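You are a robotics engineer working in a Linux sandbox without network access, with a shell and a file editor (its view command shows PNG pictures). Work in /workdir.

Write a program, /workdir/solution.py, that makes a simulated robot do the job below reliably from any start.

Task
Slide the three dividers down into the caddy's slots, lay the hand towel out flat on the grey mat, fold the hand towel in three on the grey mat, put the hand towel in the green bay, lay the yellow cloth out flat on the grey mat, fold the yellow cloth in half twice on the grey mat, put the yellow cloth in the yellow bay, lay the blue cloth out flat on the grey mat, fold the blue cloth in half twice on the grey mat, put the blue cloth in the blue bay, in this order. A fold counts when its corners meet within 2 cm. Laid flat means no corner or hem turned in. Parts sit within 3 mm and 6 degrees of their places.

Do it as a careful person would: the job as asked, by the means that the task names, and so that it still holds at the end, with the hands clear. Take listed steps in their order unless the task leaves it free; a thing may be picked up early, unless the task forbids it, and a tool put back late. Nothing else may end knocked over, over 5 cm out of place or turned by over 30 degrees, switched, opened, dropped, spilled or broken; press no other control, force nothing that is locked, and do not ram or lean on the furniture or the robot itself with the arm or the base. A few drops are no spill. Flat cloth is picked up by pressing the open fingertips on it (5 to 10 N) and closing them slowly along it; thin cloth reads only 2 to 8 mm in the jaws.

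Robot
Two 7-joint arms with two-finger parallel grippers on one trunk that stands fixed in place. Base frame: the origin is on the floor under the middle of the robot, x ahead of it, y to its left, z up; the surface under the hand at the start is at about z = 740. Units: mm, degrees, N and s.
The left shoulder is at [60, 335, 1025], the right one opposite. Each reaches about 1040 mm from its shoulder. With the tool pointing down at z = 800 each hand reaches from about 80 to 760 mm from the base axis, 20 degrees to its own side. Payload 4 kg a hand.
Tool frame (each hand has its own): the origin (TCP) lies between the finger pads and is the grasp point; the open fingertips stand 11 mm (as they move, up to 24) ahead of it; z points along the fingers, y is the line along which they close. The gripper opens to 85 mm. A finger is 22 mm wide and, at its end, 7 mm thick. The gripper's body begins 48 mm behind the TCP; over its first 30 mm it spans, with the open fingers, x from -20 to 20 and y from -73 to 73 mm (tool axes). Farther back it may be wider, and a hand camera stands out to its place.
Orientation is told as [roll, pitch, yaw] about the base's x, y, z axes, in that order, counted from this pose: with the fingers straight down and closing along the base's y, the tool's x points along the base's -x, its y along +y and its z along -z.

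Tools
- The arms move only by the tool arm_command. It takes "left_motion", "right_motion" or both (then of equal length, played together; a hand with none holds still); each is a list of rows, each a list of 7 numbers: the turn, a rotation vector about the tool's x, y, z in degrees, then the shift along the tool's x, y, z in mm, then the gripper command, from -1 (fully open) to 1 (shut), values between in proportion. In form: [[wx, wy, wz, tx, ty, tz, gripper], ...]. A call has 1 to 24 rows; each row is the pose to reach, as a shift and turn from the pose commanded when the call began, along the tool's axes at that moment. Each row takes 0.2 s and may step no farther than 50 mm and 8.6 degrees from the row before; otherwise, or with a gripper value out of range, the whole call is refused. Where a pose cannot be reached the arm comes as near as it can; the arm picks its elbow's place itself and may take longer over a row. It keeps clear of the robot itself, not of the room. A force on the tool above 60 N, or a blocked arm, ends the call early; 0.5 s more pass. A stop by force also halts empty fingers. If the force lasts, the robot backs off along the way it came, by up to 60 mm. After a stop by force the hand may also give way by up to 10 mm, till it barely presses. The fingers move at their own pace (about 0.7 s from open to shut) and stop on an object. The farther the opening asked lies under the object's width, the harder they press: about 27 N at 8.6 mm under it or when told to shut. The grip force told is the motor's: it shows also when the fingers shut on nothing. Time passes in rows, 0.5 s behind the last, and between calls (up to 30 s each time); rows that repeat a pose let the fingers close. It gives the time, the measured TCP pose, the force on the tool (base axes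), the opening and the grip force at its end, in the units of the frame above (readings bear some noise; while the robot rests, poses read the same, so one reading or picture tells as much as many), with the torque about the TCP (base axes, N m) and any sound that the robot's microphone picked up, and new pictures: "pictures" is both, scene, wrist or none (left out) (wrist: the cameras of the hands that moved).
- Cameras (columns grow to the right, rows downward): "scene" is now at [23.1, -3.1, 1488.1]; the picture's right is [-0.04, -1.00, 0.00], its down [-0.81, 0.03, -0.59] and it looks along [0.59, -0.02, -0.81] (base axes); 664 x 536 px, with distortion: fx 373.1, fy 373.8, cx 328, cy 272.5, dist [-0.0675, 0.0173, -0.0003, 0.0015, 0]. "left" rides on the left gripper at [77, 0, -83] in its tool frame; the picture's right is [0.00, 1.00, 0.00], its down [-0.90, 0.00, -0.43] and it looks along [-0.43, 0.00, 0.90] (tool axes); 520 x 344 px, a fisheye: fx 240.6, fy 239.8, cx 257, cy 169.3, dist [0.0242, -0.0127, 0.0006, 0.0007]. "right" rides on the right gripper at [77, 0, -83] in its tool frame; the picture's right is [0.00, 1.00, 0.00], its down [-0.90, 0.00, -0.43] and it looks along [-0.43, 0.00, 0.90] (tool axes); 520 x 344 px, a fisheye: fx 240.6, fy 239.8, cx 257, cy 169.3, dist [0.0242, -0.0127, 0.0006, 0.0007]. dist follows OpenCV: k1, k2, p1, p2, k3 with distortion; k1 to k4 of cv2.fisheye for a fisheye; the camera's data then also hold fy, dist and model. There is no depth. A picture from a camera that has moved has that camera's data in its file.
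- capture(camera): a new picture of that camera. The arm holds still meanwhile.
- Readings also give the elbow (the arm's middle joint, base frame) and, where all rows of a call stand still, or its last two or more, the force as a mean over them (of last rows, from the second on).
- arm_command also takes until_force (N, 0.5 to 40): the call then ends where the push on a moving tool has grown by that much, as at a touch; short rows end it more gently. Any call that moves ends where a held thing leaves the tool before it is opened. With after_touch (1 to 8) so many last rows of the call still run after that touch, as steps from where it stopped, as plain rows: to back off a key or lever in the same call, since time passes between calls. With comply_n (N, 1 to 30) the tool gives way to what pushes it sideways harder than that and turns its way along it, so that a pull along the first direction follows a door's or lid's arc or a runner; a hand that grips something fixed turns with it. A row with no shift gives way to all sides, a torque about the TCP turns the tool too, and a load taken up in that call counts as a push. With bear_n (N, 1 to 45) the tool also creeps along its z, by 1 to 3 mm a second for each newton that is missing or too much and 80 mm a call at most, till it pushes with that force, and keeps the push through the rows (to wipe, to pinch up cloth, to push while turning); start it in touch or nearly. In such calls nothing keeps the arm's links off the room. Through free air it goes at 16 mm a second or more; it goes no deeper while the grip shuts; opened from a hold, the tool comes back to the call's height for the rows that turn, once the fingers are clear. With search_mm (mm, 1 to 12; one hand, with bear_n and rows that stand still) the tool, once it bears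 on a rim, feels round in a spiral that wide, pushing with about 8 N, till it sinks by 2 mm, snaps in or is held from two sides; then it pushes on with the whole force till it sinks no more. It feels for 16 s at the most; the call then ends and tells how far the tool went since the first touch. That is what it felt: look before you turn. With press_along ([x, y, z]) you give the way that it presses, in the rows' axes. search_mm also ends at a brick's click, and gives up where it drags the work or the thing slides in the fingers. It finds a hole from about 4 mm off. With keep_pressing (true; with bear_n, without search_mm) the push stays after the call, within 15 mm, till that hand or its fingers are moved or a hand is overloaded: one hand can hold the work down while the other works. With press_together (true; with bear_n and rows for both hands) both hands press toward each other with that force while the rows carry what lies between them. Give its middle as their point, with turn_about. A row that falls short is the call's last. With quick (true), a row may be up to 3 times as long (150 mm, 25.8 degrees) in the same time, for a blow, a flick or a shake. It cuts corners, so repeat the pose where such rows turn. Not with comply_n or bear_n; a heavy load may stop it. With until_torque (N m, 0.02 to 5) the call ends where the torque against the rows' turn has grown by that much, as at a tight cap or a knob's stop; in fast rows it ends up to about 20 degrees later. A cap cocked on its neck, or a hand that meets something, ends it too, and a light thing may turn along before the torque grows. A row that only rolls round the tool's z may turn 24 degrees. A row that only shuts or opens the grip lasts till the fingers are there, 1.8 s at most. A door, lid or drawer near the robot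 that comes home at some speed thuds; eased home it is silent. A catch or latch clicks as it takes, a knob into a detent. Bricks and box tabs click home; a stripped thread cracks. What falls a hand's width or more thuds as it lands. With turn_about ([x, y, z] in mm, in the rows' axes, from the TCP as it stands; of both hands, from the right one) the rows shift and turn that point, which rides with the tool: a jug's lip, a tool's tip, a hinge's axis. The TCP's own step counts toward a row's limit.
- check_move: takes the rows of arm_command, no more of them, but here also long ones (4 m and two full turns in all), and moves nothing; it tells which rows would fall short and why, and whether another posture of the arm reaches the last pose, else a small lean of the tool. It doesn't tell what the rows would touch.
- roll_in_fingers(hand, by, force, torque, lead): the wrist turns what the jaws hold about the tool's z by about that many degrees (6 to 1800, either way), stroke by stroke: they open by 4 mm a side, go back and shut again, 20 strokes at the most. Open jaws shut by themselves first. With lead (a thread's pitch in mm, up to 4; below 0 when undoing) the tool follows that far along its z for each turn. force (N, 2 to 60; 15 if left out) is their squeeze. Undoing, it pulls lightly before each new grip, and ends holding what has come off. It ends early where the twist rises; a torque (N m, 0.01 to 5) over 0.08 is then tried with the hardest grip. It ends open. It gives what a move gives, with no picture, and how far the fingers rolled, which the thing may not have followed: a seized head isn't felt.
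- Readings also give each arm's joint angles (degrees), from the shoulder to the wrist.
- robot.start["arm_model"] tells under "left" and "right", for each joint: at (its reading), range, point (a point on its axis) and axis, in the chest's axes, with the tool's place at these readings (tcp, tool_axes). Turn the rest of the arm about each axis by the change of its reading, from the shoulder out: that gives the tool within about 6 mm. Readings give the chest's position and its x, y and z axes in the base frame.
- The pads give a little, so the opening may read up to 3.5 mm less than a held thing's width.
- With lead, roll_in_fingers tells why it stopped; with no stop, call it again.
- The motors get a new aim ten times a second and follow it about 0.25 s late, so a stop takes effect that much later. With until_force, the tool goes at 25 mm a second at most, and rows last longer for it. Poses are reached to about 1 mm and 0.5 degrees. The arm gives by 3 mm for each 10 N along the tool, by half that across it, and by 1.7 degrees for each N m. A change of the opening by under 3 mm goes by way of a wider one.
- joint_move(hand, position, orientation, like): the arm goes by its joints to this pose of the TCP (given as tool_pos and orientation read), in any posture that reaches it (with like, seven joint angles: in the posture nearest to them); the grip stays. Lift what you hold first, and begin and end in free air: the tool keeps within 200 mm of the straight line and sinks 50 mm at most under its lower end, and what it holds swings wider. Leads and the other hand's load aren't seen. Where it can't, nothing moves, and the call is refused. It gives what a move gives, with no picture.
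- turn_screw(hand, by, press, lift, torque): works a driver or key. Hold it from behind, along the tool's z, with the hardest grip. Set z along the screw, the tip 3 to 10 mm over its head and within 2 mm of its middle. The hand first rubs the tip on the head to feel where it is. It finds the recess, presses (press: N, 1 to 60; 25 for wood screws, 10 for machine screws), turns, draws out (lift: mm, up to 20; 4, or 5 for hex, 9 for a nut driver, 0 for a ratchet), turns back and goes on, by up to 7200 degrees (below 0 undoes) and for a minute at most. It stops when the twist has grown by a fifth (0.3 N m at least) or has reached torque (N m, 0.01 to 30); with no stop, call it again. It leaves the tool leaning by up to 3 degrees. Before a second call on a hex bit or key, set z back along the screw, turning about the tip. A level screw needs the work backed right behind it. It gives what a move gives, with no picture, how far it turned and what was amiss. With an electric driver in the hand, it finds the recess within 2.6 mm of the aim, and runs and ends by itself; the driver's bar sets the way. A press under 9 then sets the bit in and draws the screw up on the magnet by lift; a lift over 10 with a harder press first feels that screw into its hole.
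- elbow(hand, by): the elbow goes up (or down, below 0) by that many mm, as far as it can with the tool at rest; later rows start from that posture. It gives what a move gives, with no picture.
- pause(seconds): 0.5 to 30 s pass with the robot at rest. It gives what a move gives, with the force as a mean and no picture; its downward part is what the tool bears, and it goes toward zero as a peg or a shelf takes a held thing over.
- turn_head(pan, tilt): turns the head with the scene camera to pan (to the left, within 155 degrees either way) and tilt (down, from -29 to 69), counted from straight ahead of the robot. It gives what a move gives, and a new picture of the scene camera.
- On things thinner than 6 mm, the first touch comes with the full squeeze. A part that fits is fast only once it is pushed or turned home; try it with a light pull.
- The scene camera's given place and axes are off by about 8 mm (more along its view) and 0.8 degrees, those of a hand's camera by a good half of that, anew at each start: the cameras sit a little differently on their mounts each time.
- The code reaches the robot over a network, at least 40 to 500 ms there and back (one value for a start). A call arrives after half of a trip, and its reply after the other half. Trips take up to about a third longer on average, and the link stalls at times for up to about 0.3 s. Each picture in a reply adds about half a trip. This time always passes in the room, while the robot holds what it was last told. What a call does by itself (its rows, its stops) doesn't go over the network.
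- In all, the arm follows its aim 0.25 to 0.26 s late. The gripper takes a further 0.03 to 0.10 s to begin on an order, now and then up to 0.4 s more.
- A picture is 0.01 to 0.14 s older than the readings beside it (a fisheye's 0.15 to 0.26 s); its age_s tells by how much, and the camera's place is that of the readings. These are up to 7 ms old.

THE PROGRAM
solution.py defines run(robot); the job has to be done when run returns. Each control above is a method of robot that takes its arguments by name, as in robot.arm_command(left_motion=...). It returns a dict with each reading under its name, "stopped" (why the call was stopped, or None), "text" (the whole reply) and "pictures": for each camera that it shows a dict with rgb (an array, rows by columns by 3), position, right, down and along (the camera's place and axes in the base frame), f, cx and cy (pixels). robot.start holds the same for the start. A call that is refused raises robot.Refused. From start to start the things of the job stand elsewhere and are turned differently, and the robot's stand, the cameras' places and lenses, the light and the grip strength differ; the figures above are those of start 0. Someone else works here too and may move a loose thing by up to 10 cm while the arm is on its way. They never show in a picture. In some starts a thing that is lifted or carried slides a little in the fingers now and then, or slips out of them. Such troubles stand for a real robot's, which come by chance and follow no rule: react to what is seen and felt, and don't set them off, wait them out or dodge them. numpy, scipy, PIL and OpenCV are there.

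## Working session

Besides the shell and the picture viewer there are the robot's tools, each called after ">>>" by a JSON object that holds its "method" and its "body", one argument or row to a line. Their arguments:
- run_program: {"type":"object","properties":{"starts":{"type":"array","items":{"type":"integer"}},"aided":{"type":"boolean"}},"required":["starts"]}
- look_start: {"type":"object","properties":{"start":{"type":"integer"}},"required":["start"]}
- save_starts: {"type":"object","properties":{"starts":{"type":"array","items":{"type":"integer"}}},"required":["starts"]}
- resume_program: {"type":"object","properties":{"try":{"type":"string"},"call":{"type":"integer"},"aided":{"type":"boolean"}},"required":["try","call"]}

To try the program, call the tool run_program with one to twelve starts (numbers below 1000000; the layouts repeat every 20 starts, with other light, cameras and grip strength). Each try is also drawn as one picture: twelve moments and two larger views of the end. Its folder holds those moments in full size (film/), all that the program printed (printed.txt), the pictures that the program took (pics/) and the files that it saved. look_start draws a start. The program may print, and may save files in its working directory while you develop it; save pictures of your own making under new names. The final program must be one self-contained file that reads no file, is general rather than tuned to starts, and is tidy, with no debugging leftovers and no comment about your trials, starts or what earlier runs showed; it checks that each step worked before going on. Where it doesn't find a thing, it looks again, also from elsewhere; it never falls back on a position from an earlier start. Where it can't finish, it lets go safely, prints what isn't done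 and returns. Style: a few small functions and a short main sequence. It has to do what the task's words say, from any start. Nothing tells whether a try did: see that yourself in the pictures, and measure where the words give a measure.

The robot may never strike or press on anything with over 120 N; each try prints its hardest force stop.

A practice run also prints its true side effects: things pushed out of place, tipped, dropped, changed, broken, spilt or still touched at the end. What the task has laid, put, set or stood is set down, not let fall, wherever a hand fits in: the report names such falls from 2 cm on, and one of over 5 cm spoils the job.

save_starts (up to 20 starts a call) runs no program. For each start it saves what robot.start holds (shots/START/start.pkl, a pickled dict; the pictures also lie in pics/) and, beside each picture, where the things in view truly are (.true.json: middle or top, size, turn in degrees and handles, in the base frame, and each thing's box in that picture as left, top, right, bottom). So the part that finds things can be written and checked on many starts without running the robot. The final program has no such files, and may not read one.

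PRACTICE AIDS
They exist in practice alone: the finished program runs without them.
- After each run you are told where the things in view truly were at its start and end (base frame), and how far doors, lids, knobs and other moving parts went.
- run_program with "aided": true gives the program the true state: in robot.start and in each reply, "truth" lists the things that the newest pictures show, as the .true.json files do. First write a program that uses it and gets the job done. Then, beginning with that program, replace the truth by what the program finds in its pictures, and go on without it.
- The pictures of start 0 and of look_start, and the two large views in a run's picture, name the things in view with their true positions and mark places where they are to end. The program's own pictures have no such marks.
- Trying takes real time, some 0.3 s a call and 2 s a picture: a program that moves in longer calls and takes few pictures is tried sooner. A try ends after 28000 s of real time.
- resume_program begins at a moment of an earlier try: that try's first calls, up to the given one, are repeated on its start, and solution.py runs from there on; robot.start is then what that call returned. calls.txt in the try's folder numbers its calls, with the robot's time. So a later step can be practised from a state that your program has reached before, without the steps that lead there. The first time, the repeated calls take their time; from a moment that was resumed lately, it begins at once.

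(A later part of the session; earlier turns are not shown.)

```bash
cd /workdir && cat src/cloth.py
```

```text
# ---------------------------------------------------------------- handling cloth

JAW = 50.0          # the opening that a pinch starts from, with one finger on the cloth and one on the mat
HEM = 42.0          # so much of the cloth's edge then stands up between the fingers
ASIDE = 15.0        # a pinch's distance from a corner
WORK = np.array([410.0, 150.0])     # cloth is laid out as near to here as there is room
STYLE = {"stay": True, "lean": 25, "gape": 45, "stroke": 0, "slant": 4}


def wound(hand, before, after):
    """The wrist's wind after the short turn from one pose to another, even if that is past its stop."""
    swing = wrap(bearing(after[:2] - SHOULDER[hand][:2]) - bearing(before[:2] - SHOULDER[hand][:2]))
    return wind(hand, before) + SIDE[hand] * (wrap(after[5] - before[5]) - swing)


def aim_at(point, z, yaw, way=0.0, lean=0.0):
    """An aim for the fingertips, with the hand leaning over toward way."""
    return np.array([*point[:2], z, *lean * heading(yaw - way)[::-1], yaw])


def plan_pinch(room, edges, ending, slant=4.0, hands=HANDS):
    """The best aims for pinching at these edges (point, outward), and what speaks against them and against their ending."""
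    plans = []
    for order, turns in product(permutations(hands, len(edges)), product((90, -90), repeat=len(edges))):
        aims, cost = {}, 0
        for hand, turn, (point, outward) in zip(order, turns, edges):
            aims[hand] = aim_at(point - (HEM - JAW / 2) * heading(outward), room.mat, outward + turn, outward, slant)
            under = placed([*aims[hand][:2], outward], grid((-1, -1), (1, 1), 0.25) * (JAW / 2 + 13, 14))
            cost += 100 * lookup(np.float32(room.blocked), TABLE, under).mean()
            cost += 0.01 * abs(wind(hand, aims[hand]) - wind(hand, room.rig.pose(hand)))
        if max(strain(hand, aim) for hand, aim in aims.items()) < 250:
            last = ending(aims)
            cost += sum(max(abs(wound(hand, aims[hand], last[hand]) - 183) - 145, 0) for hand in aims) / 3
            plans.append((cost + leaning(aims, room.mat, 20)[1] + 0.4 * leaning(last, room.mat)[1], aims))
    return min(plans, key=lambda plan: plan[0], default=(np.inf, None))


def pinch(room, aims):
    """Presses the open fingertips down and shuts them slowly; the one on the cloth stays where it is."""
    rig = room.rig
    poses = leaning(aims, room.mat, 20)[0]
    room.reach({hand: shifted(pose, dz=60) for hand, pose in poses.items()}, JAW)
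    if rig.move({hand: shifted(pose, dz=24) for hand, pose in poses.items()}, 120):
        raise Trouble("a hand was stopped on its way to the cloth")
    rig.move({hand: shifted(pose, dz=1) for hand, pose in poses.items()}, 25, until_force=5)
    rig.grip(poses, JAW, rows=3, bear_n=10)
    pressed = {h: (rig.pose(h) - p)[:3].round(1).tolist() + [round(rig.force(h)[2], 1)] for h, p in poses.items()}
    inward = {hand: np.sign(aim[3]) * heading(aim[5] + 90) * STYLE["stay"] for hand, aim in aims.items()}
    for _ in range(3):
        rig.opening.update({hand: min(rig.width(hand), JAW) for hand in poses})
        rows = max(int(max(rig.opening[hand] for hand in poses) / 4.5), 1)
        if not rig.grip(poses, 0, rows, {hand: way * rig.opening[hand] / 2 for hand, way in inward.items()}, bear_n=10):
            break
    shut = {h: rig.width(h) for h in poses}
    if STYLE.get("pics"):
        for hand in poses: rig.picture(hand)
    rig.move({hand: shifted(rig.pose(hand), dz=13) for hand in poses}, 60, rest=1)
    for h in poses: print("PINCH", h, "stay", STYLE["stay"], "tilt", poses[h][3:5], "pressed", pressed[h], "shut", shut[h], "lifted", rig.width(h))
    check_hold(rig, poses)


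def check_hold(rig, hands):
    if min(rig.width(hand) for hand in hands) < 0.7:
        raise Trouble("the cloth is not in the fingers")


def tips(rig, hands):
    return {hand: fingertips(rig.pose(hand)) * [1, 1, 1, 0, 0, 1] for hand in hands}


def carry(room, course, speed=220.0, **options):
    """Takes the fingertips, with the cloth in them, through a course of aims; a wrist that would meet its stop turns less."""
    goals = {hand: [room.rig.pose(hand)] for hand in course[0]}
    for aims in course:
        for hand, aim in aims.items():
            wind_there = wound(hand, goals[hand][-1], aim)
            aim[5] += SIDE[hand] * (np.clip(wind_there, 38, 328) - wind_there)
        poses, lack = leaning(aims, room.mat)
        if lack > 20: print("lack", round(lack), aims, poses)
        for hand, pose in poses.items():
            goals[hand].append(pose)
    stopped = room.rig.move({hand: poses[1:] for hand, poses in goals.items()}, speed, **options)
    check_hold(room.rig, goals)
    if stopped and "until_force" not in options:
        raise Trouble("a hand was stopped with the cloth")


def release(room, ways):
    """Opens the fingers, and draws each hand off along its way so that the hem falls that way."""
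    rig = room.rig
    rig.grip(ways, STYLE["gape"], rows=1)
    if STYLE.get("pics"):
        for hand in ways: rig.picture(hand)
    steps = ((30, 3), (40, 90)) if STYLE["stroke"] else ((15, 30), (25, 90))
    rig.move({hand: [shifted(rig.pose(hand), *ahead * heading(way), up) for ahead, up in steps] for hand, way in ways.items()}, 150)


def put_down(room):
    """Lowers what the hands still hold onto the free mat, and lets go."""
    rig = room.rig
    shut = [hand for hand in HANDS if rig.opening[hand] < JAW]
    holding = [hand for hand in shut if rig.width(hand) > 0.7]
    if holding and rig.pose(holding[0])[2] > room.mat + 70:
        shift = room.free_spot((110, 110), WORK + (0, 80)) - rig.pose(holding[0])[:2]
        rig.move({hand: [shifted(rig.pose(hand), *shift), shifted(rig.pose(hand), *shift, room.mat + 70 - rig.pose(holding[0])[2])]
                  for hand in shut}, 150)
    if shut:
        rig.grip(shut, JAW, rows=1)


# ---------------------------------------------------------------- spreading

def detour(room, start, end):
    """Points that lead from start to end round the caddy, as far as that is worth the way."""
    def cost(route):
        line = np.vstack([np.linspace(a, b, 30) for a, b in zip(route, route[1:])])
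        return length(np.diff(route, axis=0)).sum() * (1 + 3 * (np.abs(local(room.caddy, line)) < CADDY_HALF + 45).all(1).mean())

    corners = placed(room.caddy, (CADDY_HALF + 60) * np.array([(1, 1), (1, -1), (-1, 1), (-1, -1)]))
    return min([[start, (start + end) / 2, end], *[[start, corner, end] for corner in corners if corner[0] > 300]], key=cost)


def spread_by_one(room, colour, aims):
    """Lets the cloth hang from one pinch and draws it out along the mat, which brings a corner out. Tells where it lies."""
    (hand, aim), = aims.items()
    hang = length(SIZES[colour]) - HEM
    run = min(hang + 130, 470 if hand == "left" else 370)
    middle = room.free_spot((100, run / 2 + 30), WORK)
    start, end, top = middle - (0, run / 2), middle + (0, run / 2), room.mat + hang + 15
    pinch(room, aims)
    yaw = aim[5] + wrap(-aim[5], 180)
    _, via, _ = detour(room, aim[:2], start)
    carry(room, [{hand: a} for a in (aim_at(aim, (room.mat + top) / 2, aim[5]), aim_at(aim, top + 20, aim[5]),
                                     aim_at(via, top + 20, (aim[5] + yaw) / 2), aim_at(start, top, yaw))], rest=2)
    carry(room, [{hand: aim_at(start + (end - start) * k, top + (room.mat + 16 - top) * k, yaw, 90, 15 * k)}
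                 for k in (0.25, 0.5, 0.75, 1)])
    release(room, {hand: 90})
    return np.array([end + (-90, HEM), end + (90, HEM), end + (-90, -hang), end + (90, -hang)])


def abreast(middle, z, line, span, yaws, lean=0.0):
    """Aims for both hands, span apart on a line that points from the right one to the left one, leaning to its right."""
    return {hand: aim_at(middle + SIDE[hand] * span / 2 * heading(line), z, line + yaws[hand], line - 90, lean) for hand in HANDS}


def squared(aims):
    """The line through both hands, their distance, and their yaws from that line with the fingers closing across it."""
    apart = (aims["left"] - aims["right"])[:2]
    return bearing(apart), length(apart), {hand: 180 * (abs(wrap(aim[5] - bearing(apart))) > 90) for hand, aim in aims.items()}


def shake(rig, way, size):
    """Shakes hanging cloth to and fro along way, which throws tucked hems open."""
    rows = {hand: [[0, 0, 0, *map(float, k * size * np.append(heading(way), 0) @ tool_axes(rig.pose(hand))), 1]
                   for k in (1, -1, 1, -1, 1, -1, 0, 0, 0, 0)] for hand in HANDS}
    rig.command(rows, quick=True)


def spread_by_two(room, colour, aims):
    """Lets the cloth hang from two pinches, draws it taut between them and lays it out along the mat. Tells where it lies."""
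    rig, (long, short) = room.rig, SIZES[colour]
    pinch(room, aims)
    line, span, yaws = squared(tips(rig, HANDS))
    middle, across = np.mean([aim[:2] for aim in aims.values()], 0), np.clip(line, 30, 90)
    hang = length(SIZES[colour]) - HEM
    spot = room.free_spot((120, 150), WORK + (0, 70))
    carry(room, [abreast(middle + (spot - middle) * k ** 2, room.mat + hang * min(1.4 * k, 1), line + (across - line) * k ** 2,
                         max(span - 12, 100), yaws) for k in (0.35, 0.7, 1)])
    carry(room, [abreast(spot, room.mat + hang, across, hang, yaws)], 25, until_force=2)
    span = squared(tips(rig, HANDS))[1] - 7
    if STYLE.get("pics"): rig.picture("scene")
    depth = next((other for side, other in ((short, long), (long, short)) if abs(span + 2 * ASIDE - side) < 16), hang + HEM - 20)
    line, drag = (0, np.clip(410 - depth, 50, 130)) if span < 255 else (90, 30)
    print("taut", round(span), depth, line)
    way, half = heading(line - 90), np.array([span / 2 + ASIDE + 15, min(depth, 280 if line else 400) / 2 + 35])
    spot = room.free_spot(half[::-1] if line else half, WORK + (35 if long == short else -25, -100))
    end = spot + (half[1] - 35 - HEM) * way
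    start = end - min(depth - HEM + drag, 280 if line else 400) * way
    top, low = room.mat + depth - HEM + 12, room.mat + 16
    carry(room, [abreast((middle + start) / 2, room.mat + hang, (across + line) / 2, span, yaws),
                 abreast(start, top + 30, line, span, yaws, 10)], rest=0 if STYLE.get("shake") else 2)
    if STYLE.get("shake"):
        shake(rig, line - 90, STYLE["shake"])
    carry(room, [abreast(start + (end - start) * k, top + (low - top) * k, line, span, yaws, STYLE["lean"] * (0.3 + 0.7 * k)) for k in np.linspace(0, 1, 6)], 180)
    release(room, dict.fromkeys(HANDS, line - 90))
    return placed([*end, line - 90], [(u, v) for u in (HEM, HEM - depth) for v in (-short / 2, span / 2 + ASIDE, -span / 2 - ASIDE, short / 2)])


def pairs(colour, outline):
    """Pairs of places on the outline, each with how likely lifting them is to spread the cloth."""
    corners, (long, short), aside = outline.corners()[:6], SIZES[colour], int(ASIDE) + 1
    for a, b in combinations(corners, 2):
        span, line = length(a.tip - b.tip), bearing(a.tip - b.tip)
        ends = [min(c.at - aside, c.at + aside, key=lambda at: abs(heading(outline.edge(at)[1] - line)[0])) for c in (a, b)]
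        straight = outline.bow(a.at, a.at + int(wrap(b.at - a.at, len(outline.rim)))) < 16
        edge = 8 if straight and abs(span - short) < 14 else 5 if straight and abs(span - long) < 14 else 0.3 if span > long + 14 else 1
        if span > 130:
            yield (a.score + 0.08) * (b.score + 0.08) * edge, ends
    for corner, k in product(corners[:3], (1, -1)):
        runs = [run for run in range(135, 240, 15) if outline.bow(corner.at, corner.at + k * run) < 11]
        if runs:
            yield 0.6 * corner.score ** 1.5 * runs[-1] / 200, [corner.at + k * aside, corner.at + k * (runs[-1] - 14)]


def spread_step(room, colour, outline, rng):
    """Lifts the cloth by the most promising one or two places and lays it out again. Tells where it lies."""
    def hung_by_two(aims):
        _, span, yaws = squared(aims)
        return abreast(WORK, room.mat + 50, 0 if span < 255 else 90, span, yaws)

    def hung_by_one(aims):
        return {hand: aim_at(WORK + (0, 280), room.mat + 16, aim[5]) for hand, aim in aims.items()}

    singles = [(0.12 * (corner.score + 0.08), [corner.at + k]) for corner in outline.corners()[:3] for k in (16, -16)]
    options = [(worth * rng.uniform(0.7, 1.3), places) for worth, places in [*pairs(colour, outline), *singles]]
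    best, choice = 0, None
    for worth, places in sorted(options, key=lambda option: -option[0]):
        if worth > best:
            cost, aims = plan_pinch(room, [outline.edge(at) for at in places], hung_by_two if places[1:] else hung_by_one)
            if worth * np.exp(-cost / 12) > best:
                best, choice, note = worth * np.exp(-cost / 12), aims, (round(worth, 2), round(cost, 1))
    if choice is None:
        raise Trouble(f"the {colour} cloth is out of reach")
    print("PLAN", note, choice)
    draw(outline, style_tag(), choice.values())
    return (spread_by_two if len(choice) == 2 else spread_by_one)(room, colour, choice)


def measures(outline, way, sides):
    """By how much the outline's sides along and across way exceed these, and how far it is from four straight sides."""
    figure = outline.figure(way)
    return length(figure - np.roll(figure, 1, 0)) - np.tile(sides, 2), outline.misfit(figure)


def lies_flat(colour, outline):
    excess, misfit = measures(outline, 90, SIZES[colour])
    print("FLAT?", excess, round(misfit, 1), round(outline.area / SIZES[colour].prod(), 3))
    return np.abs(excess).max() < 10 and misfit < 11 and outline.area > 0.94 * SIZES[colour].prod()


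# ---------------------------------------------------------------- folding and stowing

def fold(room, outline, way, share=1.0, slant=4.0, pull=0.0, places=2):
    """Turns the rear edge over along way, onto the line that is this share of the way to the front edge."""
    rig = room.rig
    rear_left, rear_right, front_right, front_left = outline.figure(way)
    part = ASIDE / length(rear_left - rear_right)
    parts = (part, 1 - part) if places == 2 else (0.5,)
    starts = [outline.nearest(rear_left + k * (rear_right - rear_left)) for k in parts]
    ends = [outline.nearest(front_left + k * (front_right - front_left)) for k in parts]
    way = bearing(rear_left - rear_right) - 90

    def course(aims, shift=0.0):
        arcs = {}
        for (hand, aim), start, end in zip(aims.items(), starts, ends):
            first, last = start + (HEM - shift) * heading(way), start + share * (end - start) - (HEM + shift) * heading(way)
            arcs[hand] = [aim_at(first + (last - first) * k, room.mat + 14 + length(last - first) * rise, aim[5], way, STYLE["lean"] * k)
                          for k, rise in ((0, 0), (0.12, 0.17), (0.3, 0.3), (0.5, 0.34), (0.7, 0.28), (0.88, 0.14), (1, 0.03))]
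        return [dict(zip(arcs, step)) for step in zip(*arcs.values())]

    cost, aims = plan_pinch(room, [(start, way + 180) for start in starts], lambda aims: course(aims)[-1], slant)
    print("FOLD", round(cost, 1), aims)
    draw(outline, "F " + style_tag(), aims.values() if aims else ())
    if cost > 25:
        raise Trouble("the cloth lies awkwardly for folding")
    pinch(room, aims)
    carry(room, course(aims, max(pull, 0 if STYLE["stay"] else JAW / 2)), 110, rest=1)
    release(room, dict.fromkeys(aims, way))
    return np.vstack([outline.rim, outline.rim - pull * heading(way)])


def stow_square(room, colour, outline, spine):
    """Carries a folded cloth by its back, which lies toward spine, and lays it into its bay."""
    rear_left, rear_right, front_right, front_left = outline.figure(spine)
    hang = length(front_left + front_right - rear_left - rear_right) / 2 - HEM
    outward, way = bearing(front_left - front_right) - 90, room.caddy[2] + 90 + wrap(spine - room.caddy[2] - 90, 90)
    bay, floor = placed(room.caddy, BAYS[colour][0]), room.mat + FLOOR

    def course(aims):
        (hand, aim), = aims.items()
        yaw, start, end = aim[5] + way - outward, bay - 55 * heading(way), bay + (hang / 2 - HEM / 2 + 8) * heading(way)
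        lifted, high = aim[:2] - hang * heading(outward), room.mat + RIM + hang + 20
        return [{hand: a} for a in (aim_at((aim[:2] + lifted) / 2, room.mat + 0.7 * hang, aim[5]), aim_at(lifted, high, aim[5]),
                                    aim_at(start, high, yaw, way, 30), aim_at(start, floor + hang + 5, yaw, way, 30),
                                    aim_at(end, floor + 18, yaw, way, 20))]

    cost, aims = plan_pinch(room, [(outline.nearest((front_left + front_right) / 2), outward)], lambda aims: course(aims)[-1], STYLE["slant"])
    print("STOW", round(cost, 1), aims)
    draw(outline, "S " + style_tag(), aims.values())
    pinch(room, aims)
    carry(room, course(aims)[:3], 150, rest=1)
    room.rig.picture("scene"); room.rig.picture(*aims)
    carry(room, course(aims)[3:], 80, rest=1)
    release(room, dict.fromkeys(aims, way))


def stow_towel(room, outline):
    """Carries the folded towel by both ends and sets it down in its bay."""
    figure = outline.figure(0)
    ends = [(outline.nearest((a + b) / 2), bearing(b - a) - 90) for a, b in (figure[:2], figure[2:])]
    span = length(ends[0][0] - ends[1][0]) - 2 * HEM
    bay, along = placed(room.caddy, BAYS["green"][0]), 90 + wrap(room.caddy[2], 180)

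    def course(aims):
        line, middle = squared(aims)[0], (ends[0][0] + ends[1][0]) / 2
        high = room.mat + RIM + 50
        return [{hand: aim_at(point + SIDE[hand] * span / 2 * heading(turn), z, aim[5] + turn - line, turn, SIDE[hand] * lean)
                 for hand, aim in aims.items()}
                for point, z, turn, lean in ((middle, high, line, 5), *[(middle + (bay - middle) * k, high, line + (along - line) * k, 10) for k in (0.33, 0.67, 1)],
                                             (bay, room.mat + FLOOR + 20, along, 20))]

    cost, aims = plan_pinch(room, ends, lambda aims: course(aims)[-1], STYLE["slant"])
    print("STOW", round(cost, 1), aims)
    draw(outline, "S " + style_tag(), aims.values())
    STYLE["stay"] = True
    pinch(room, aims)
    carry(room, course(aims)[:-1], 150, rest=1)
    room.rig.picture("scene")
    carry(room, course(aims)[-1:], 80, rest=1)
    release(room, {hand: along + 90 - SIDE[hand] * 90 for hand in HANDS})
```

```bash
cd /workdir && cat exp/e5.py
```

```text
def begin(robot):
    room = load_state(robot, "/workdir/runs/010_start%d/state_survey.pkl" % START)
    room.park(*HANDS); room.calibrate_head()
    return room
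def style_tag():
    return "h%d a%d l%d g%d t%d %s" % (HEM, ASIDE, STYLE["lean"], STYLE["gape"], STYLE["slant"], "sh%d" % STYLE.get("shake", 0))
def film(rig, hands, tag):
    if STYLE.get("film"):
        for hand in hands: rig.picture(hand)
        print("FILM", tag)
def release(room, ways):
    rig = room.rig
    print("RELEASE natural", {h: round(heading(rig.pose(h)[5] - 90 * room.sides[h] - ways[h])[0], 1) for h in ways}, {h: rig.width(h) for h in ways})
    if STYLE.get("film"):
        rig.grip(ways, 11, rows=1); film(rig, ways, "open 11")
    rig.grip(ways, STYLE["gape"], rows=1); film(rig, ways, "open")
    rig.move({hand: [shifted(rig.pose(hand), *ahead * heading(way), up) for ahead, up in ((15, 30), (25, 90))] for hand, way in ways.items()}, 150)
def put_down(room):
    rig = room.rig
    shut = [hand for hand in HANDS if rig.opening[hand] < 10]
    holding = [hand for hand in shut if rig.width(hand) > 0.7]
    if holding and rig.pose(holding[0])[2] > room.mat + 70:
        shift = room.free_spot((110, 110), WORK + (0, 80)) - rig.pose(holding[0])[:2]
        rig.move({hand: [shifted(rig.pose(hand), *shift), shifted(rig.pose(hand), *shift, room.mat + 70 - rig.pose(holding[0])[2])] for hand in shut}, 150)
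    if shut:
        rig.grip(shut, 50, rows=1)

def pair_aims(room, points, way):
    """Both hands over two points, closing along way, the cameras turned away from each other if possible."""
    plans = []
    for order, turns in product(permutations(HANDS), product((90, -90), repeat=2)):
        aims = {hand: aim_at(point, room.mat, way + turn) for hand, point, turn in zip(order, points, turns)}
        if max(strain(hand, aim) for hand, aim in aims.items()) < 250:
            plans.append((leaning(aims, room.mat, 20)[1], aims))
    return min(plans, key=lambda plan: plan[0], default=(np.inf, None))


def shut_on(room, aims, poses, jaw, force):
    rig = room.rig; low = -0.0022 * max(jaw ** 2 - 2500, 0)
    if rig.move({hand: shifted(pose, dz=26 + low) for hand, pose in poses.items()}, 120):
        raise Trouble("a hand was stopped on its way to the cloth")
    rig.move({hand: shifted(pose, dz=1 + low) for hand, pose in poses.items()}, 25, until_force=5)
    rig.grip(poses, jaw, rows=3, bear_n=force)
    inward = {hand: np.sign(round(aim[3], 3)) * heading(aim[5] + 90) for hand, aim in aims.items()}
    for _ in range(3):
        rig.opening.update({hand: min(rig.width(hand), jaw) for hand in poses})
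        rows = max(int(max(rig.opening[hand] for hand in poses) / 4.5), 1)
        if not rig.grip(poses, 0, rows, {hand: way * rig.opening[hand] / 2 for hand, way in inward.items()}, bear_n=force):
            break
    shut = {h: rig.width(h) for h in poses}
    rig.move({hand: shifted(rig.pose(hand), dz=13) for hand in poses}, 60, rest=1)
    for h in poses: print("PINCH", h, "tilt", poses[h][3:5], "shut", shut[h], "lifted", rig.width(h))
    room.sides = {**getattr(room, "sides", {}), **{hand: np.sign(aim[3]) for hand, aim in aims.items()}}
    check_hold(rig, poses)
def pinch(room, aims, jaw=None, force=10):
    jaw = jaw or JAW
    poses = leaning(aims, room.mat, 20)[0]
    room.reach({hand: shifted(pose, dz=60) for hand, pose in poses.items()}, jaw)
    shut_on(room, aims, poses, jaw, force)

def hang_and_lay(room, hands, hang, way, end, drag, tilt=None):
    rig = room.rig
    now = tips(rig, hands); middle = np.mean([a[:2] for a in now.values()], 0)
    turn = wrap(way - (next(iter(now.values()))[5] + 90), 180)
    def at(point, z, lean=0.0, turn=turn, k=1.0):
        aims = {hand: aim_at(placed([*point, turn], a[:2] - middle), z, a[5] + turn, way, lean) for hand, a in now.items()}
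        if tilt:
            for a in aims.values(): a[3:5] += aim_at(a, 0, a[5], tilt[0] + turn, tilt[1] * k)[3:5]
        return aims
    start = end - (hang + drag) * heading(way)
    high = room.mat + hang + 20
    carry(room, [at(middle, room.mat + hang * 0.6, 0, 0, 0.5), at(middle, high, 0, 0), at(start, high, 10)], 120, rest=2)
    rig.picture("scene")
    carry(room, [at(start + (end - start) * k, room.mat + hang + 8 + (18 - hang - 8) * k, STYLE["lean"] * (0.3 + 0.7 * k), turn, 1 - k) for k in (0, 0.25, 0.5, 0.75, 1)], 110, rest=1)
    release(room, dict.fromkeys(hands, way))

def one_hand(room, point, way, roll=0.0):
    plans = [(strain(hand, fingertips(aim_at(point, room.mat, yaw), -1)) + 0.02 * abs(wind(hand, aim_at(point, 0, yaw)) - 183)
              + 0.02 * length(point - SHOULDER[hand][:2]), hand, yaw) for hand, yaw in product(HANDS, (way + 90, way - 90))]
    _, hand, yaw = min(plans)
    return {hand: aim_at(point, room.mat, yaw, way, roll)}

def fold_by_middle(room, outline, way, jaw, kind="two", force=10):
    rig = room.rig
    rear_left, rear_right, front_right, front_left = outline.figure(way)
    left, right = (rear_left + front_left) / 2, (rear_right + front_right) / 2
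    across, way = unit(left - right), bearing(left - right) - 90
    half = (length(rear_left - front_left) + length(rear_right - front_right)) / 4
    hang, lay_way, tilt = half - jaw / 2, 90 * round(way / 90), None
    if kind in ("two", "seq"):
        cost, aims = pair_aims(room, [left - 15 * across, right + 15 * across], way)
    else:
        aims = one_hand(room, right + {"mid": 58, "off": 40, "end": 20}[kind] * across, way)
        hang, tilt = hang + {"mid": 12, "off": 25, "end": 45}[kind], {"end": (way + 90, 30), "off": (way + 90, 12)}.get(kind)
    print("MIDDLE", kind, jaw, force)
    draw(outline, "M %s j%d f%d l%d" % (kind, jaw, force, STYLE["lean"]), aims.values())
    if kind == "seq":
        first, second = sorted(aims, key=lambda h: length(aims[h][:2] - right))
        pinch(room, {first: aims[first]}, jaw, force)
        held = tips(rig, [first])[first]
        rig.move({first: fingertips(aim_at(held, room.mat + 16, held[5], way - 90, 24), -1)}, 100)
        pose = fingertips(aims[second], -1)
        rig.move({second: [shifted(pose, *90 * across, 90), shifted(pose, dz=50)]}, 220, jaw)
        shut_on(room, {second: aims[second]}, {second: pose}, jaw, force)
    else:
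        pinch(room, aims, jaw, force)
    end = np.mean([a[:2] for a in aims.values()], 0) + (half / 2 - jaw / 2 + 10) * heading(lay_way)
    hang_and_lay(room, list(aims), hang, lay_way, end, 35, tilt)
    middle = (left + right) / 2
    return placed([*middle, lay_way], [(u, v) for u in (half / 2 + 20, -half / 2 - 10) for v in (-length(left - right) / 2, length(left - right) / 2)])

def mock_stow(room, outline, kind, hem, diamond):
    globals().update(HEM=hem, JAW=hem + 12)
    rear_left, rear_right, front_right, front_left = figure = outline.figure(0)
    across, outward = unit(front_left - front_right), bearing(front_left - front_right) - 90
    depth = length(front_left + front_right - rear_left - rear_right) / 2
    if kind == "corner":
        corner = figure[figure[:, 0].argmax()] if diamond else front_right
        outward = bearing(corner - figure.mean(0)); edges = [(outline.nearest(corner), outward)]; depth = 174
    elif kind == "one":
        edges = [(outline.nearest((front_left + front_right) / 2), outward)]
    else:
        edges = [(outline.nearest(p), outward) for p in (front_left - 13 * across, front_right + 13 * across)]
    cost, aims = plan_pinch(room, edges, lambda a: a)
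    print("STOW", kind, hem, round(cost, 1)); draw(outline, "S %s h%d" % (kind, hem), aims.values())
    pinch(room, aims)
    way = (0 if diamond else -45) if kind == "corner" else 0
    middle = np.array([420, np.clip(outline.middle[1], 150, 220)])
    hang_and_lay(room, list(aims), depth - hem + (10 if kind == "one" else 0), way, middle + (depth / 2 - hem) * heading(way), 40 if kind == "corner" else 15)
    return middle + 70 * np.array([(1, 1), (1, -1), (-1, 1), (-1, -1)])

def side_look(room, o):
    rig = room.rig
    room.reach({"left": rig.overlook("left", at_height(o.middle + (-15, 45), room.mat), 115, -80, -28, 16)}, OPEN)
    im = cv2.resize(rig.picture("left")["rgb"][40:260, 150:370, ::-1], (440, 440), interpolation=cv2.INTER_CUBIC)
    cv2.putText(im, "%d:%d" % (START, _n[0]), (5, 25), 0, 0.9, (255, 255, 255), 2); cv2.imwrite("o/%04d.png" % _n[0], im)

def dev(robot):
    room = begin(robot); rig = room.rig; rng = np.random.default_rng(START + 16)
    colour = "yellow" if START % 2 else "blue"; turn = [START]
    def style():
        hem = float(rng.choice([42, 50]))
        globals().update(HEM=hem, JAW=hem + 8, ASIDE=15.0)
        STYLE.update(stay=True, lean=int(rng.choice([35, 45])), gape=30, stroke=0, slant=4, film=False, shake=int(rng.choice([0, 30, 55])))
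    def folded(rim, sides, limit):
        o = view_cloth(room, colour, rim)
        excess, misfit = measures(o, 0, sides)
        print("FOLDED?", excess, round(misfit, 1))
        if sides[0] < 200:
            draw(o, "bundle"); side_look(room, o)
        if excess.max() > limit or excess.min() < -limit - 12 or misfit > limit + 3:
            draw(o, "bad fold"); raise Trouble("bad fold")
        return o
    rim = None
    while _clock[0] < 700:
        try:
            o = view_cloth(room, colour, rim); rim = o.rim
            flat = lies_flat(colour, o); style()
            excess, misfit = measures(o, 90, SIZES[colour]); share = o.area / SIZES[colour].prod()
            if not (share > 0.93 and np.abs(excess).max() < 12 and misfit < 18):
                rim = spread_step(room, colour, o, rng); continue
            STYLE["lean"] = 30
            o = folded(fold_by_middle(room, o, -90, 48), (245, 123), 14)
            turn[0] += 1; kind = ["two", "seq", "mid", "off", "end"][turn[0] % 5]
            o = folded(fold_by_middle(room, o, 0, 66, kind, int(rng.choice([12, 20]))), (123, 123), 20)
            for _ in range(2):
                STYLE["lean"] = 18
                how = "corner" if kind == "end" else str(rng.choice(["two", "one", "corner"]))
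                o = folded(mock_stow(room, o, how, float(rng.choice([48, 58])), kind == "end"), (123, 123), 18)
            rim = o.rim
        except Trouble as t:
            print("trouble:", t); put_down(room); rim = None
```

```bash
cd /workdir && cat src/base.py src/rig.py
```

```text
"""Slides three dividers into the caddy, then spreads, folds and stows the hand towel and two cloths.

Lengths are in mm and angles in degrees. A hand's pose is [x, y, z, roll, pitch, yaw], as the robot reads it;
a thing's pose on the table is [x, y, yaw].
"""
from collections import namedtuple
from itertools import combinations, permutations, product

import cv2
import numpy as np
from scipy import ndimage
from scipy.optimize import least_squares, minimize
from scipy.spatial.transform import Rotation

HANDS = ("left", "right")
SIDE = {"left": 1, "right": -1}
SHOULDER = {"left": np.array([60.0, 335.0, 1025.0]), "right": np.array([60.0, -335.0, 1025.0])}
PARK = {"left": np.array([330.0, 560.0, 1020.0, 0, 0, 130.0]), "right": np.array([380.0, -400.0, 1020.0, 0, 0, -110.0])}
STANDBY = np.array([340.0, -200.0, 1000.0, 0, 0, -30.0])       # where the right hand waits while the left one works
UPPER_ARM, FOREARM, WRIST = 421.0, 314.0, 310.0
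ARM_SPAN = 718.0                    # the farthest that a wrist is sent from its shoulder
TIP = 23.0                          # the nearly shut fingertips stand this far ahead of the TCP
OPEN = 85.0
GRIPPER = np.array([(0, 0, 0, 22), (0, 45, -55, 28), (0, -45, -55, 28), (77, 0, -85, 35), (0, 0, -110, 48), (-42, 0, -122, 28),
                    (55, 0, -170, 42), (0, 0, -175, 52), (0, 0, -240, 58)], float)       # balls in the tool's frame


class Trouble(Exception):
    """A step did not work out."""


# ---------------------------------------------------------------- geometry

def heading(degrees):
    return np.array([np.cos(np.radians(degrees)), np.sin(np.radians(degrees))])


def bearing(vector):
    return np.degrees(np.arctan2(vector[1], vector[0]))


def wrap(degrees, period=360):
    return (degrees + period / 2) % period - period / 2


def length(vectors):
    return np.linalg.norm(vectors, axis=-1)


def unit(vector):
    return vector / (length(vector) + 1e-9)


def placed(pose, points):
    """Plane points, given in the frame of a thing at pose, in the base frame."""
    c, s = heading(pose[2])
    return np.asarray(points, float) @ np.array([[c, s], [-s, c]]) + pose[:2]


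def local(pose, points):
    """The inverse of placed."""
    return placed([0, 0, -pose[2]], np.asarray(points, float)[..., :2] - pose[:2])


def at_height(points, z):
    points = np.asarray(points, float)[..., :2]
    return np.concatenate([points, np.broadcast_to(z, points.shape[:-1])[..., None]], -1)


def grid(low, high, cell):
    return np.stack(np.meshgrid(*[np.arange(a, b + cell / 2, cell) for a, b in zip(low, high)], indexing="ij"), -1)


def tool_axes(pose):
    (cr, cp, cy), (sr, sp, sy) = heading(np.asarray(pose[3:], float))
    return np.array([[-cy * cp, cy * sp * sr - sy * cr, -cy * sp * cr - sy * sr],
                     [-sy * cp, sy * sp * sr + cy * cr, -sy * sp * cr + cy * sr],
                     [sp, cp * sr, -cp * cr]])


def shifted(pose, dx=0.0, dy=0.0, dz=0.0):
    return np.asarray(pose, float) + [dx, dy, dz, 0, 0, 0]


def wind(hand, pose):
    """How far the wrist is wound, 0 to 360: at either end its last joint meets a stop."""
    return (SIDE[hand] * (pose[5] - bearing(pose[:2] - SHOULDER[hand][:2])) + 10) % 360


def limbs(hand, pose):
    """Where the wrist and the elbow are, with the elbow up."""
    wrist = pose[:3] - WRIST * tool_axes(pose)[:, 2]
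    arm = wrist - SHOULDER[hand]
    span = length(arm)
    cosine = (span ** 2 + UPPER_ARM ** 2 - FOREARM ** 2) / (2 * span * UPPER_ARM)
    slope = np.arcsin(arm[2] / span) + np.arccos(np.clip(cosine, -1, 1))
    return wrist, SHOULDER[hand] + UPPER_ARM * np.array([*np.cos(slope) * unit(arm[:2]), np.sin(slope)])


def strain(hand, pose):
    """0 for a pose that the arm reaches with ease and its elbow up, else about how many mm or degrees are lacking."""
    wrist, elbow = limbs(hand, pose)
    span, bend = length(wrist - SHOULDER[hand]), np.degrees(np.arccos(unit(pose[:3] - wrist) @ unit(wrist - elbow)))
    return max(span - ARM_SPAN, 0) + max(275 - span, 0) + max(abs(wind(hand, pose) - 183) - 150, 0) + max(bend - 108, 0)


def balls(hand, pose, elbow=None):
    """Balls, as rows of middle and radius, that cover a gripper behind its fingers, its camera and its arm."""
    wrist, raised = limbs(hand, pose)
    elbow = raised if elbow is None else elbow
    tool = np.column_stack([pose[:3] + GRIPPER[:, :3] @ tool_axes(pose).T, GRIPPER[:, 3]])
    return np.vstack([tool, np.linspace([*wrist, 62], [*elbow, 80], 5), np.linspace([*SHOULDER[hand], 70], [*elbow, 80], 4, False)])


def fingertips(pose, sign=1):
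    """The pose of the fingertips from the TCP's; with sign -1 the other way round."""
    return shifted(pose, *sign * TIP * tool_axes(pose)[:, 2])


def overlaps(left, right):
    """How deep each ball of one arm lies in each ball of the other."""
    left, right = left[..., :, None, :], right[..., None, :, :]
    return left[..., 3] + right[..., 3] - length(left[..., :3] - right[..., :3])


def lacks(poses, table):
    """By how much these hands' poses are out of reach, too near the table and too near each other."""
    covers = [balls(hand, pose) for hand, pose in poses.items()]
    found = [[strain(hand, pose) for hand, pose in poses.items()], *[table + cover[:, 3] - cover[:, 2] for cover in covers]]
    return np.concatenate(found + ([overlaps(*covers).ravel()] if covers[1:] else [])).clip(0)


def leaning(aims, table, roll_cost=1.0):
    """Poses that have the fingertips at their aims and lean no more than they must, and a measure of their awkwardness."""
    def poses(leans):
        return {hand: fingertips(np.add(aims[hand], [0, 0, 0, *lean, 0]), -1) for hand, lean in zip(aims, leans.reshape(-1, 2))}

    costs = np.tile([roll_cost / 4, 1 / 4], len(aims))
    fit = least_squares(lambda leans: np.concatenate([lacks(poses(leans), table), costs * leans]),
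                        np.full(len(costs), 3.0) * (costs < 1), x_scale=1.0, ftol=1e-3, max_nfev=25)
    return poses(fit.x), length(fit.fun)


# ---------------------------------------------------------------- the robot

class Arm:
    """An arm's joints, for foreseeing where its elbow goes."""

    def __init__(self, model, chest):
        self.zero, self.axes, self.tool = np.array(model["at"]), np.array(model["axis"]), np.array(model["tool_axes"]).T
        self.links = np.diff([*model["point"], model["tcp"]], axis=0, prepend=[np.negative(chest)])

    def elbows(self, angles, poses):
        """The elbow's places as the tool goes through these poses with the least turning of the joints."""
        found = []
        for pose in np.repeat(poses, 2, axis=0):
            frames = [np.eye(3)]
            for turn in Rotation.from_rotvec(self.axes * (angles - self.zero)[:, None], degrees=True).as_matrix():
                frames.append(frames[-1] @ turn)
            points = np.einsum("nij,nj->ni", frames, self.links).cumsum(0)
            axes = np.einsum("nij,nj->ni", frames[:-1], self.axes)
            rates = np.vstack([np.cross(axes, points[-1] - points[:-1]).T / 300, axes.T])
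            error = [*(pose[:3] - points[-1]) / 300, *Rotation.from_matrix(tool_axes(pose) @ (frames[-1] @ self.tool).T).as_rotvec()]
            angles = angles + np.degrees(rates.T @ np.linalg.solve(rates @ rates.T + 2e-3 * np.eye(6), error)).clip(-12, 12)
            found.append(points[3])
        return found[1::2]


def in_steps(paths, speed):
    """Paths of equally many poses, cut into steps that take one row each."""
    steps = [np.diff(path, axis=0) for path in paths]
    counts = np.max([np.maximum(length(s[:, :3]) / (0.2 * speed), length(s[:, 3:]) / 7.0) for s in steps], axis=0)
    marks = np.concatenate([[0], *[i + np.arange(1, n + 1) / n for i, n in enumerate(np.ceil(counts - 0.02).clip(1))]])
    return [np.column_stack([np.interp(marks, range(len(path)), column) for column in path.T]) for path in paths]


def schedule(costs):
    """The cheapest way from the first corner of a table to the last, going on by a row, a column or both; and its cost."""
    best = {(0, 0): (0.0, [(0, 0)])}
    for i, j in list(np.ndindex(costs.shape))[1:]:
        cost, way = min((best[at] for at in ((i - 1, j - 1), (i - 1, j), (i, j - 1)) if at in best), key=lambda b: b[0])
        best[i, j] = cost + costs[i, j], way + [(i, j)]
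    return best[costs.shape[0] - 1, costs.shape[1] - 1]


class Rig:
    """The robot, driven by poses in the base frame."""

    def __init__(self, robot):
        self.robot, self.last = robot, robot.start
        self.opening = dict.fromkeys(HANDS, OPEN)
        self.mounts = {camera: np.zeros(6) for camera in (*HANDS, "scene")}
        self.arms = {hand: Arm(robot.start["arm_model"][hand], robot.start["chest position"]) for hand in HANDS}
        self.seats = {}
        for hand in HANDS:
            picture, pose = robot.start["pictures"][hand], self.pose(hand)
            self.seats[hand] = np.array([picture["position"] - pose[:3], *[picture[k] for k in AXES]]) @ tool_axes(pose)

    def pose(self, hand):
        return np.array([*self.last[hand + "_tool_pos"], *self.last[hand + "_orientation"]], float)

    def width(self, hand):
        return self.last[hand + "_width"]

    def force(self, hand):
        return np.array(self.last.get(hand + "_mean force", self.last[hand + "_contact_force"]), float)

    def unwound(self, hand, poses):
        """The hand's pose and then these, with yaws that lead the wrist round the way that is free."""
        path = np.vstack([self.pose(hand), poses])
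        winds = np.array([wind(hand, pose) for pose in path])
        guess = 185 - self.last[hand + "_joint angles"][6]
        winds[0] = guess + wrap(winds[0] - guess)
        for i in range(1, len(path)):
            short = wrap(path[i, 5] - path[i - 1, 5])
            near = winds[i - 1] + SIDE[hand] * short
            winds[i] = near + wrap(winds[i] - near) if abs(short) < 20 else winds[i]
            path[i, 5] = path[i - 1, 5] + short + SIDE[hand] * 360 * round((winds[i] - near) / 360)
        return path

    def move(self, goals, speed=220.0, opening=None, rest=0, **options):
        """Takes the hands together through their poses (one or a list each). Tells why it stopped early, or None."""
        paths = dict(zip(goals, in_steps([self.unwound(hand, poses) for hand, poses in goals.items()], speed)))
        count = len(paths[next(iter(goals))]) - 1
        order = np.arange(1, count + rest + 1).clip(0, count)
        self.opening.update({hand: opening for hand in goals if opening is not None})
        for part in np.array_split(order, -(-len(order) // 24)):
            if self.command({hand: self.rows(hand, path[part]) for hand, path in paths.items()}, **options):
                break
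        return self.last["stopped"]

    def route(self, goals):
        """Poses, row by row, that take both hands to their goals past each other; and how near that brings the arms."""
        options = {hand: [] for hand in HANDS}
        for hand, goal in goals.items():
            ends = self.pose(hand), goal
            asides = [shifted(end, *unit(PARK[hand][:2] - end[:2]) * min(length(PARK[hand][:2] - end[:2]), 160), 30) for end in ends]
            for poses in ([goal], [asides[0], goal], [asides[1], goal], [*asides, goal]):
                path, = in_steps([self.unwound(hand, poses)], 240)
                elbows = self.arms[hand].elbows(np.array(self.last[hand + "_joint angles"]), path)
                options[hand].append((path, np.array([balls(hand, *step) for step in zip(path, elbows)])))
        plans = []
        for (left, left_balls), (right, right_balls) in product(*options.values()):
            depth = overlaps(left_balls[:, None], right_balls[None]).max((2, 3))
            cost, way = schedule(1 + ((depth + 25).clip(0) / 12) ** 2)
            i, j = np.transpose(way)
            plans.append((cost, {"left": left[i[1:]], "right": right[j[1:]]}, depth[i, j].max() - max(depth[0, 0], 0)))
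            if depth[i, j].max() < -25:
                break
        return min(plans, key=lambda plan: plan[0])[1:]

    def swing(self, hand, pose):
        """Takes a hand through free air to a pose, into the posture with the elbow up, which plain moves drift away from."""
        like = [-SIDE[hand] * bearing(pose[:2] - SHOULDER[hand][:2]) - 10, 35, -12, 85, 5, 60, 185 - wind(hand, pose)]
        try:
            self.last = self.robot.joint_move(hand=hand, position=pose[:3].tolist(), orientation=wrap(pose[3:]).tolist(),
                                              like=list(map(float, like)))
        except self.robot.Refused:
            self.move({hand: pose})

    def rows(self, hand, poses):
        """Rows for arm_command; if the arm lags far behind the first pose, the gap is closed bit by bit."""
        now = self.pose(hand)
        axes, rows = tool_axes(now), []
        for pose in np.asarray(poses):
            turn = Rotation.from_matrix(axes.T @ tool_axes(pose)).as_rotvec(degrees=True)
            row = np.concatenate([turn, (pose[:3] - now[:3]) @ axes])
            before = rows[-1] if rows else np.zeros(6)
            step = row - before
            rows.append(before + step / max(1.0, length(step[:3]) / 8.4, length(step[3:]) / 49.0))
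        return [[*map(float, row), grip_command(self.opening[hand])] for row in rows]

    def command(self, rows, **options):
        self.last = self.robot.arm_command(**{hand + "_motion": r for hand, r in rows.items()}, **options)
        return self.last["stopped"]

    def grip(self, hands, opening, rows=2, slides=None, **options):
        """Moves the fingers to an opening over so many rows, with the hands at rest or sliding level by slides."""
        motions = {}
        for hand in hands:
            slide = np.append(slides[hand] if slides else (0, 0), 0) @ tool_axes(self.pose(hand))
            steps = np.linspace([0, 0, 0, self.opening[hand]], [*slide, opening], rows + 1)[[*range(1, rows + 1), -1]]
            motions[hand] = [[0.0, 0.0, 0.0, *map(float, step[:3]), grip_command(step[3])] for step in steps]
            self.opening[hand] = opening
        return self.command(motions, **options)

    def settle(self, *hands):
        """Brings an elbow that has drifted aside back up."""
        for hand in hands:
            sunk = limbs(hand, self.pose(hand))[1][2] - self.last[hand + "_elbow"][2]
            if sunk > 25:
                self.last = self.robot.elbow(hand=hand, by=float(sunk))

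    def picture(self, camera):
        """A new picture; a hand's camera is placed by the hand's own reading, so that seeing and moving agree."""
        picture = dict(self.robot.capture(camera=camera)["pictures"][camera])
        if camera in HANDS:
            pose = self.pose(camera)
            seat = self.seats[camera] @ tool_axes(pose).T
            picture.update(zip(AXES, seat[1:]), position=pose[:3] + seat[0])
        return picture

    def look(self, camera):
        return View(self.picture(camera), self.mounts[camera])

    def viewpoint(self, hand, eye, yaw, pitch=0.0):
        """The hand's pose that has its camera at eye."""
        pose = np.array([0, 0, 0, 0, pitch, yaw], float)
        pose[:3] = eye - tool_axes(pose) @ self.seats[hand][0]
        return pose

    def overlook(self, hand, point, height, yaw, pitch=0.0, aim=16.0):
        """The hand's pose that has its camera so high over a point, which it sees aim degrees off the fingers' line."""
        back = height * np.tan(np.radians(aim - pitch)) * heading(yaw)
        return self.viewpoint(hand, point + np.array([*-back, height]), yaw, pitch)

    def travel(self, goals, clear, **options):
        """Moves the hands by way of the height clear, or higher."""
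        routes = {}
        for hand, goal in goals.items():
            now = self.pose(hand)
            routes[hand] = [shifted(now, dz=max(clear - now[2], 0)), shifted(goal, dz=max(clear - goal[2], 0)), goal]
        return self.move(routes, **options)


def grip_command(opening):
    return float(np.clip(1 - 2 * opening / OPEN, -1, 1))
```

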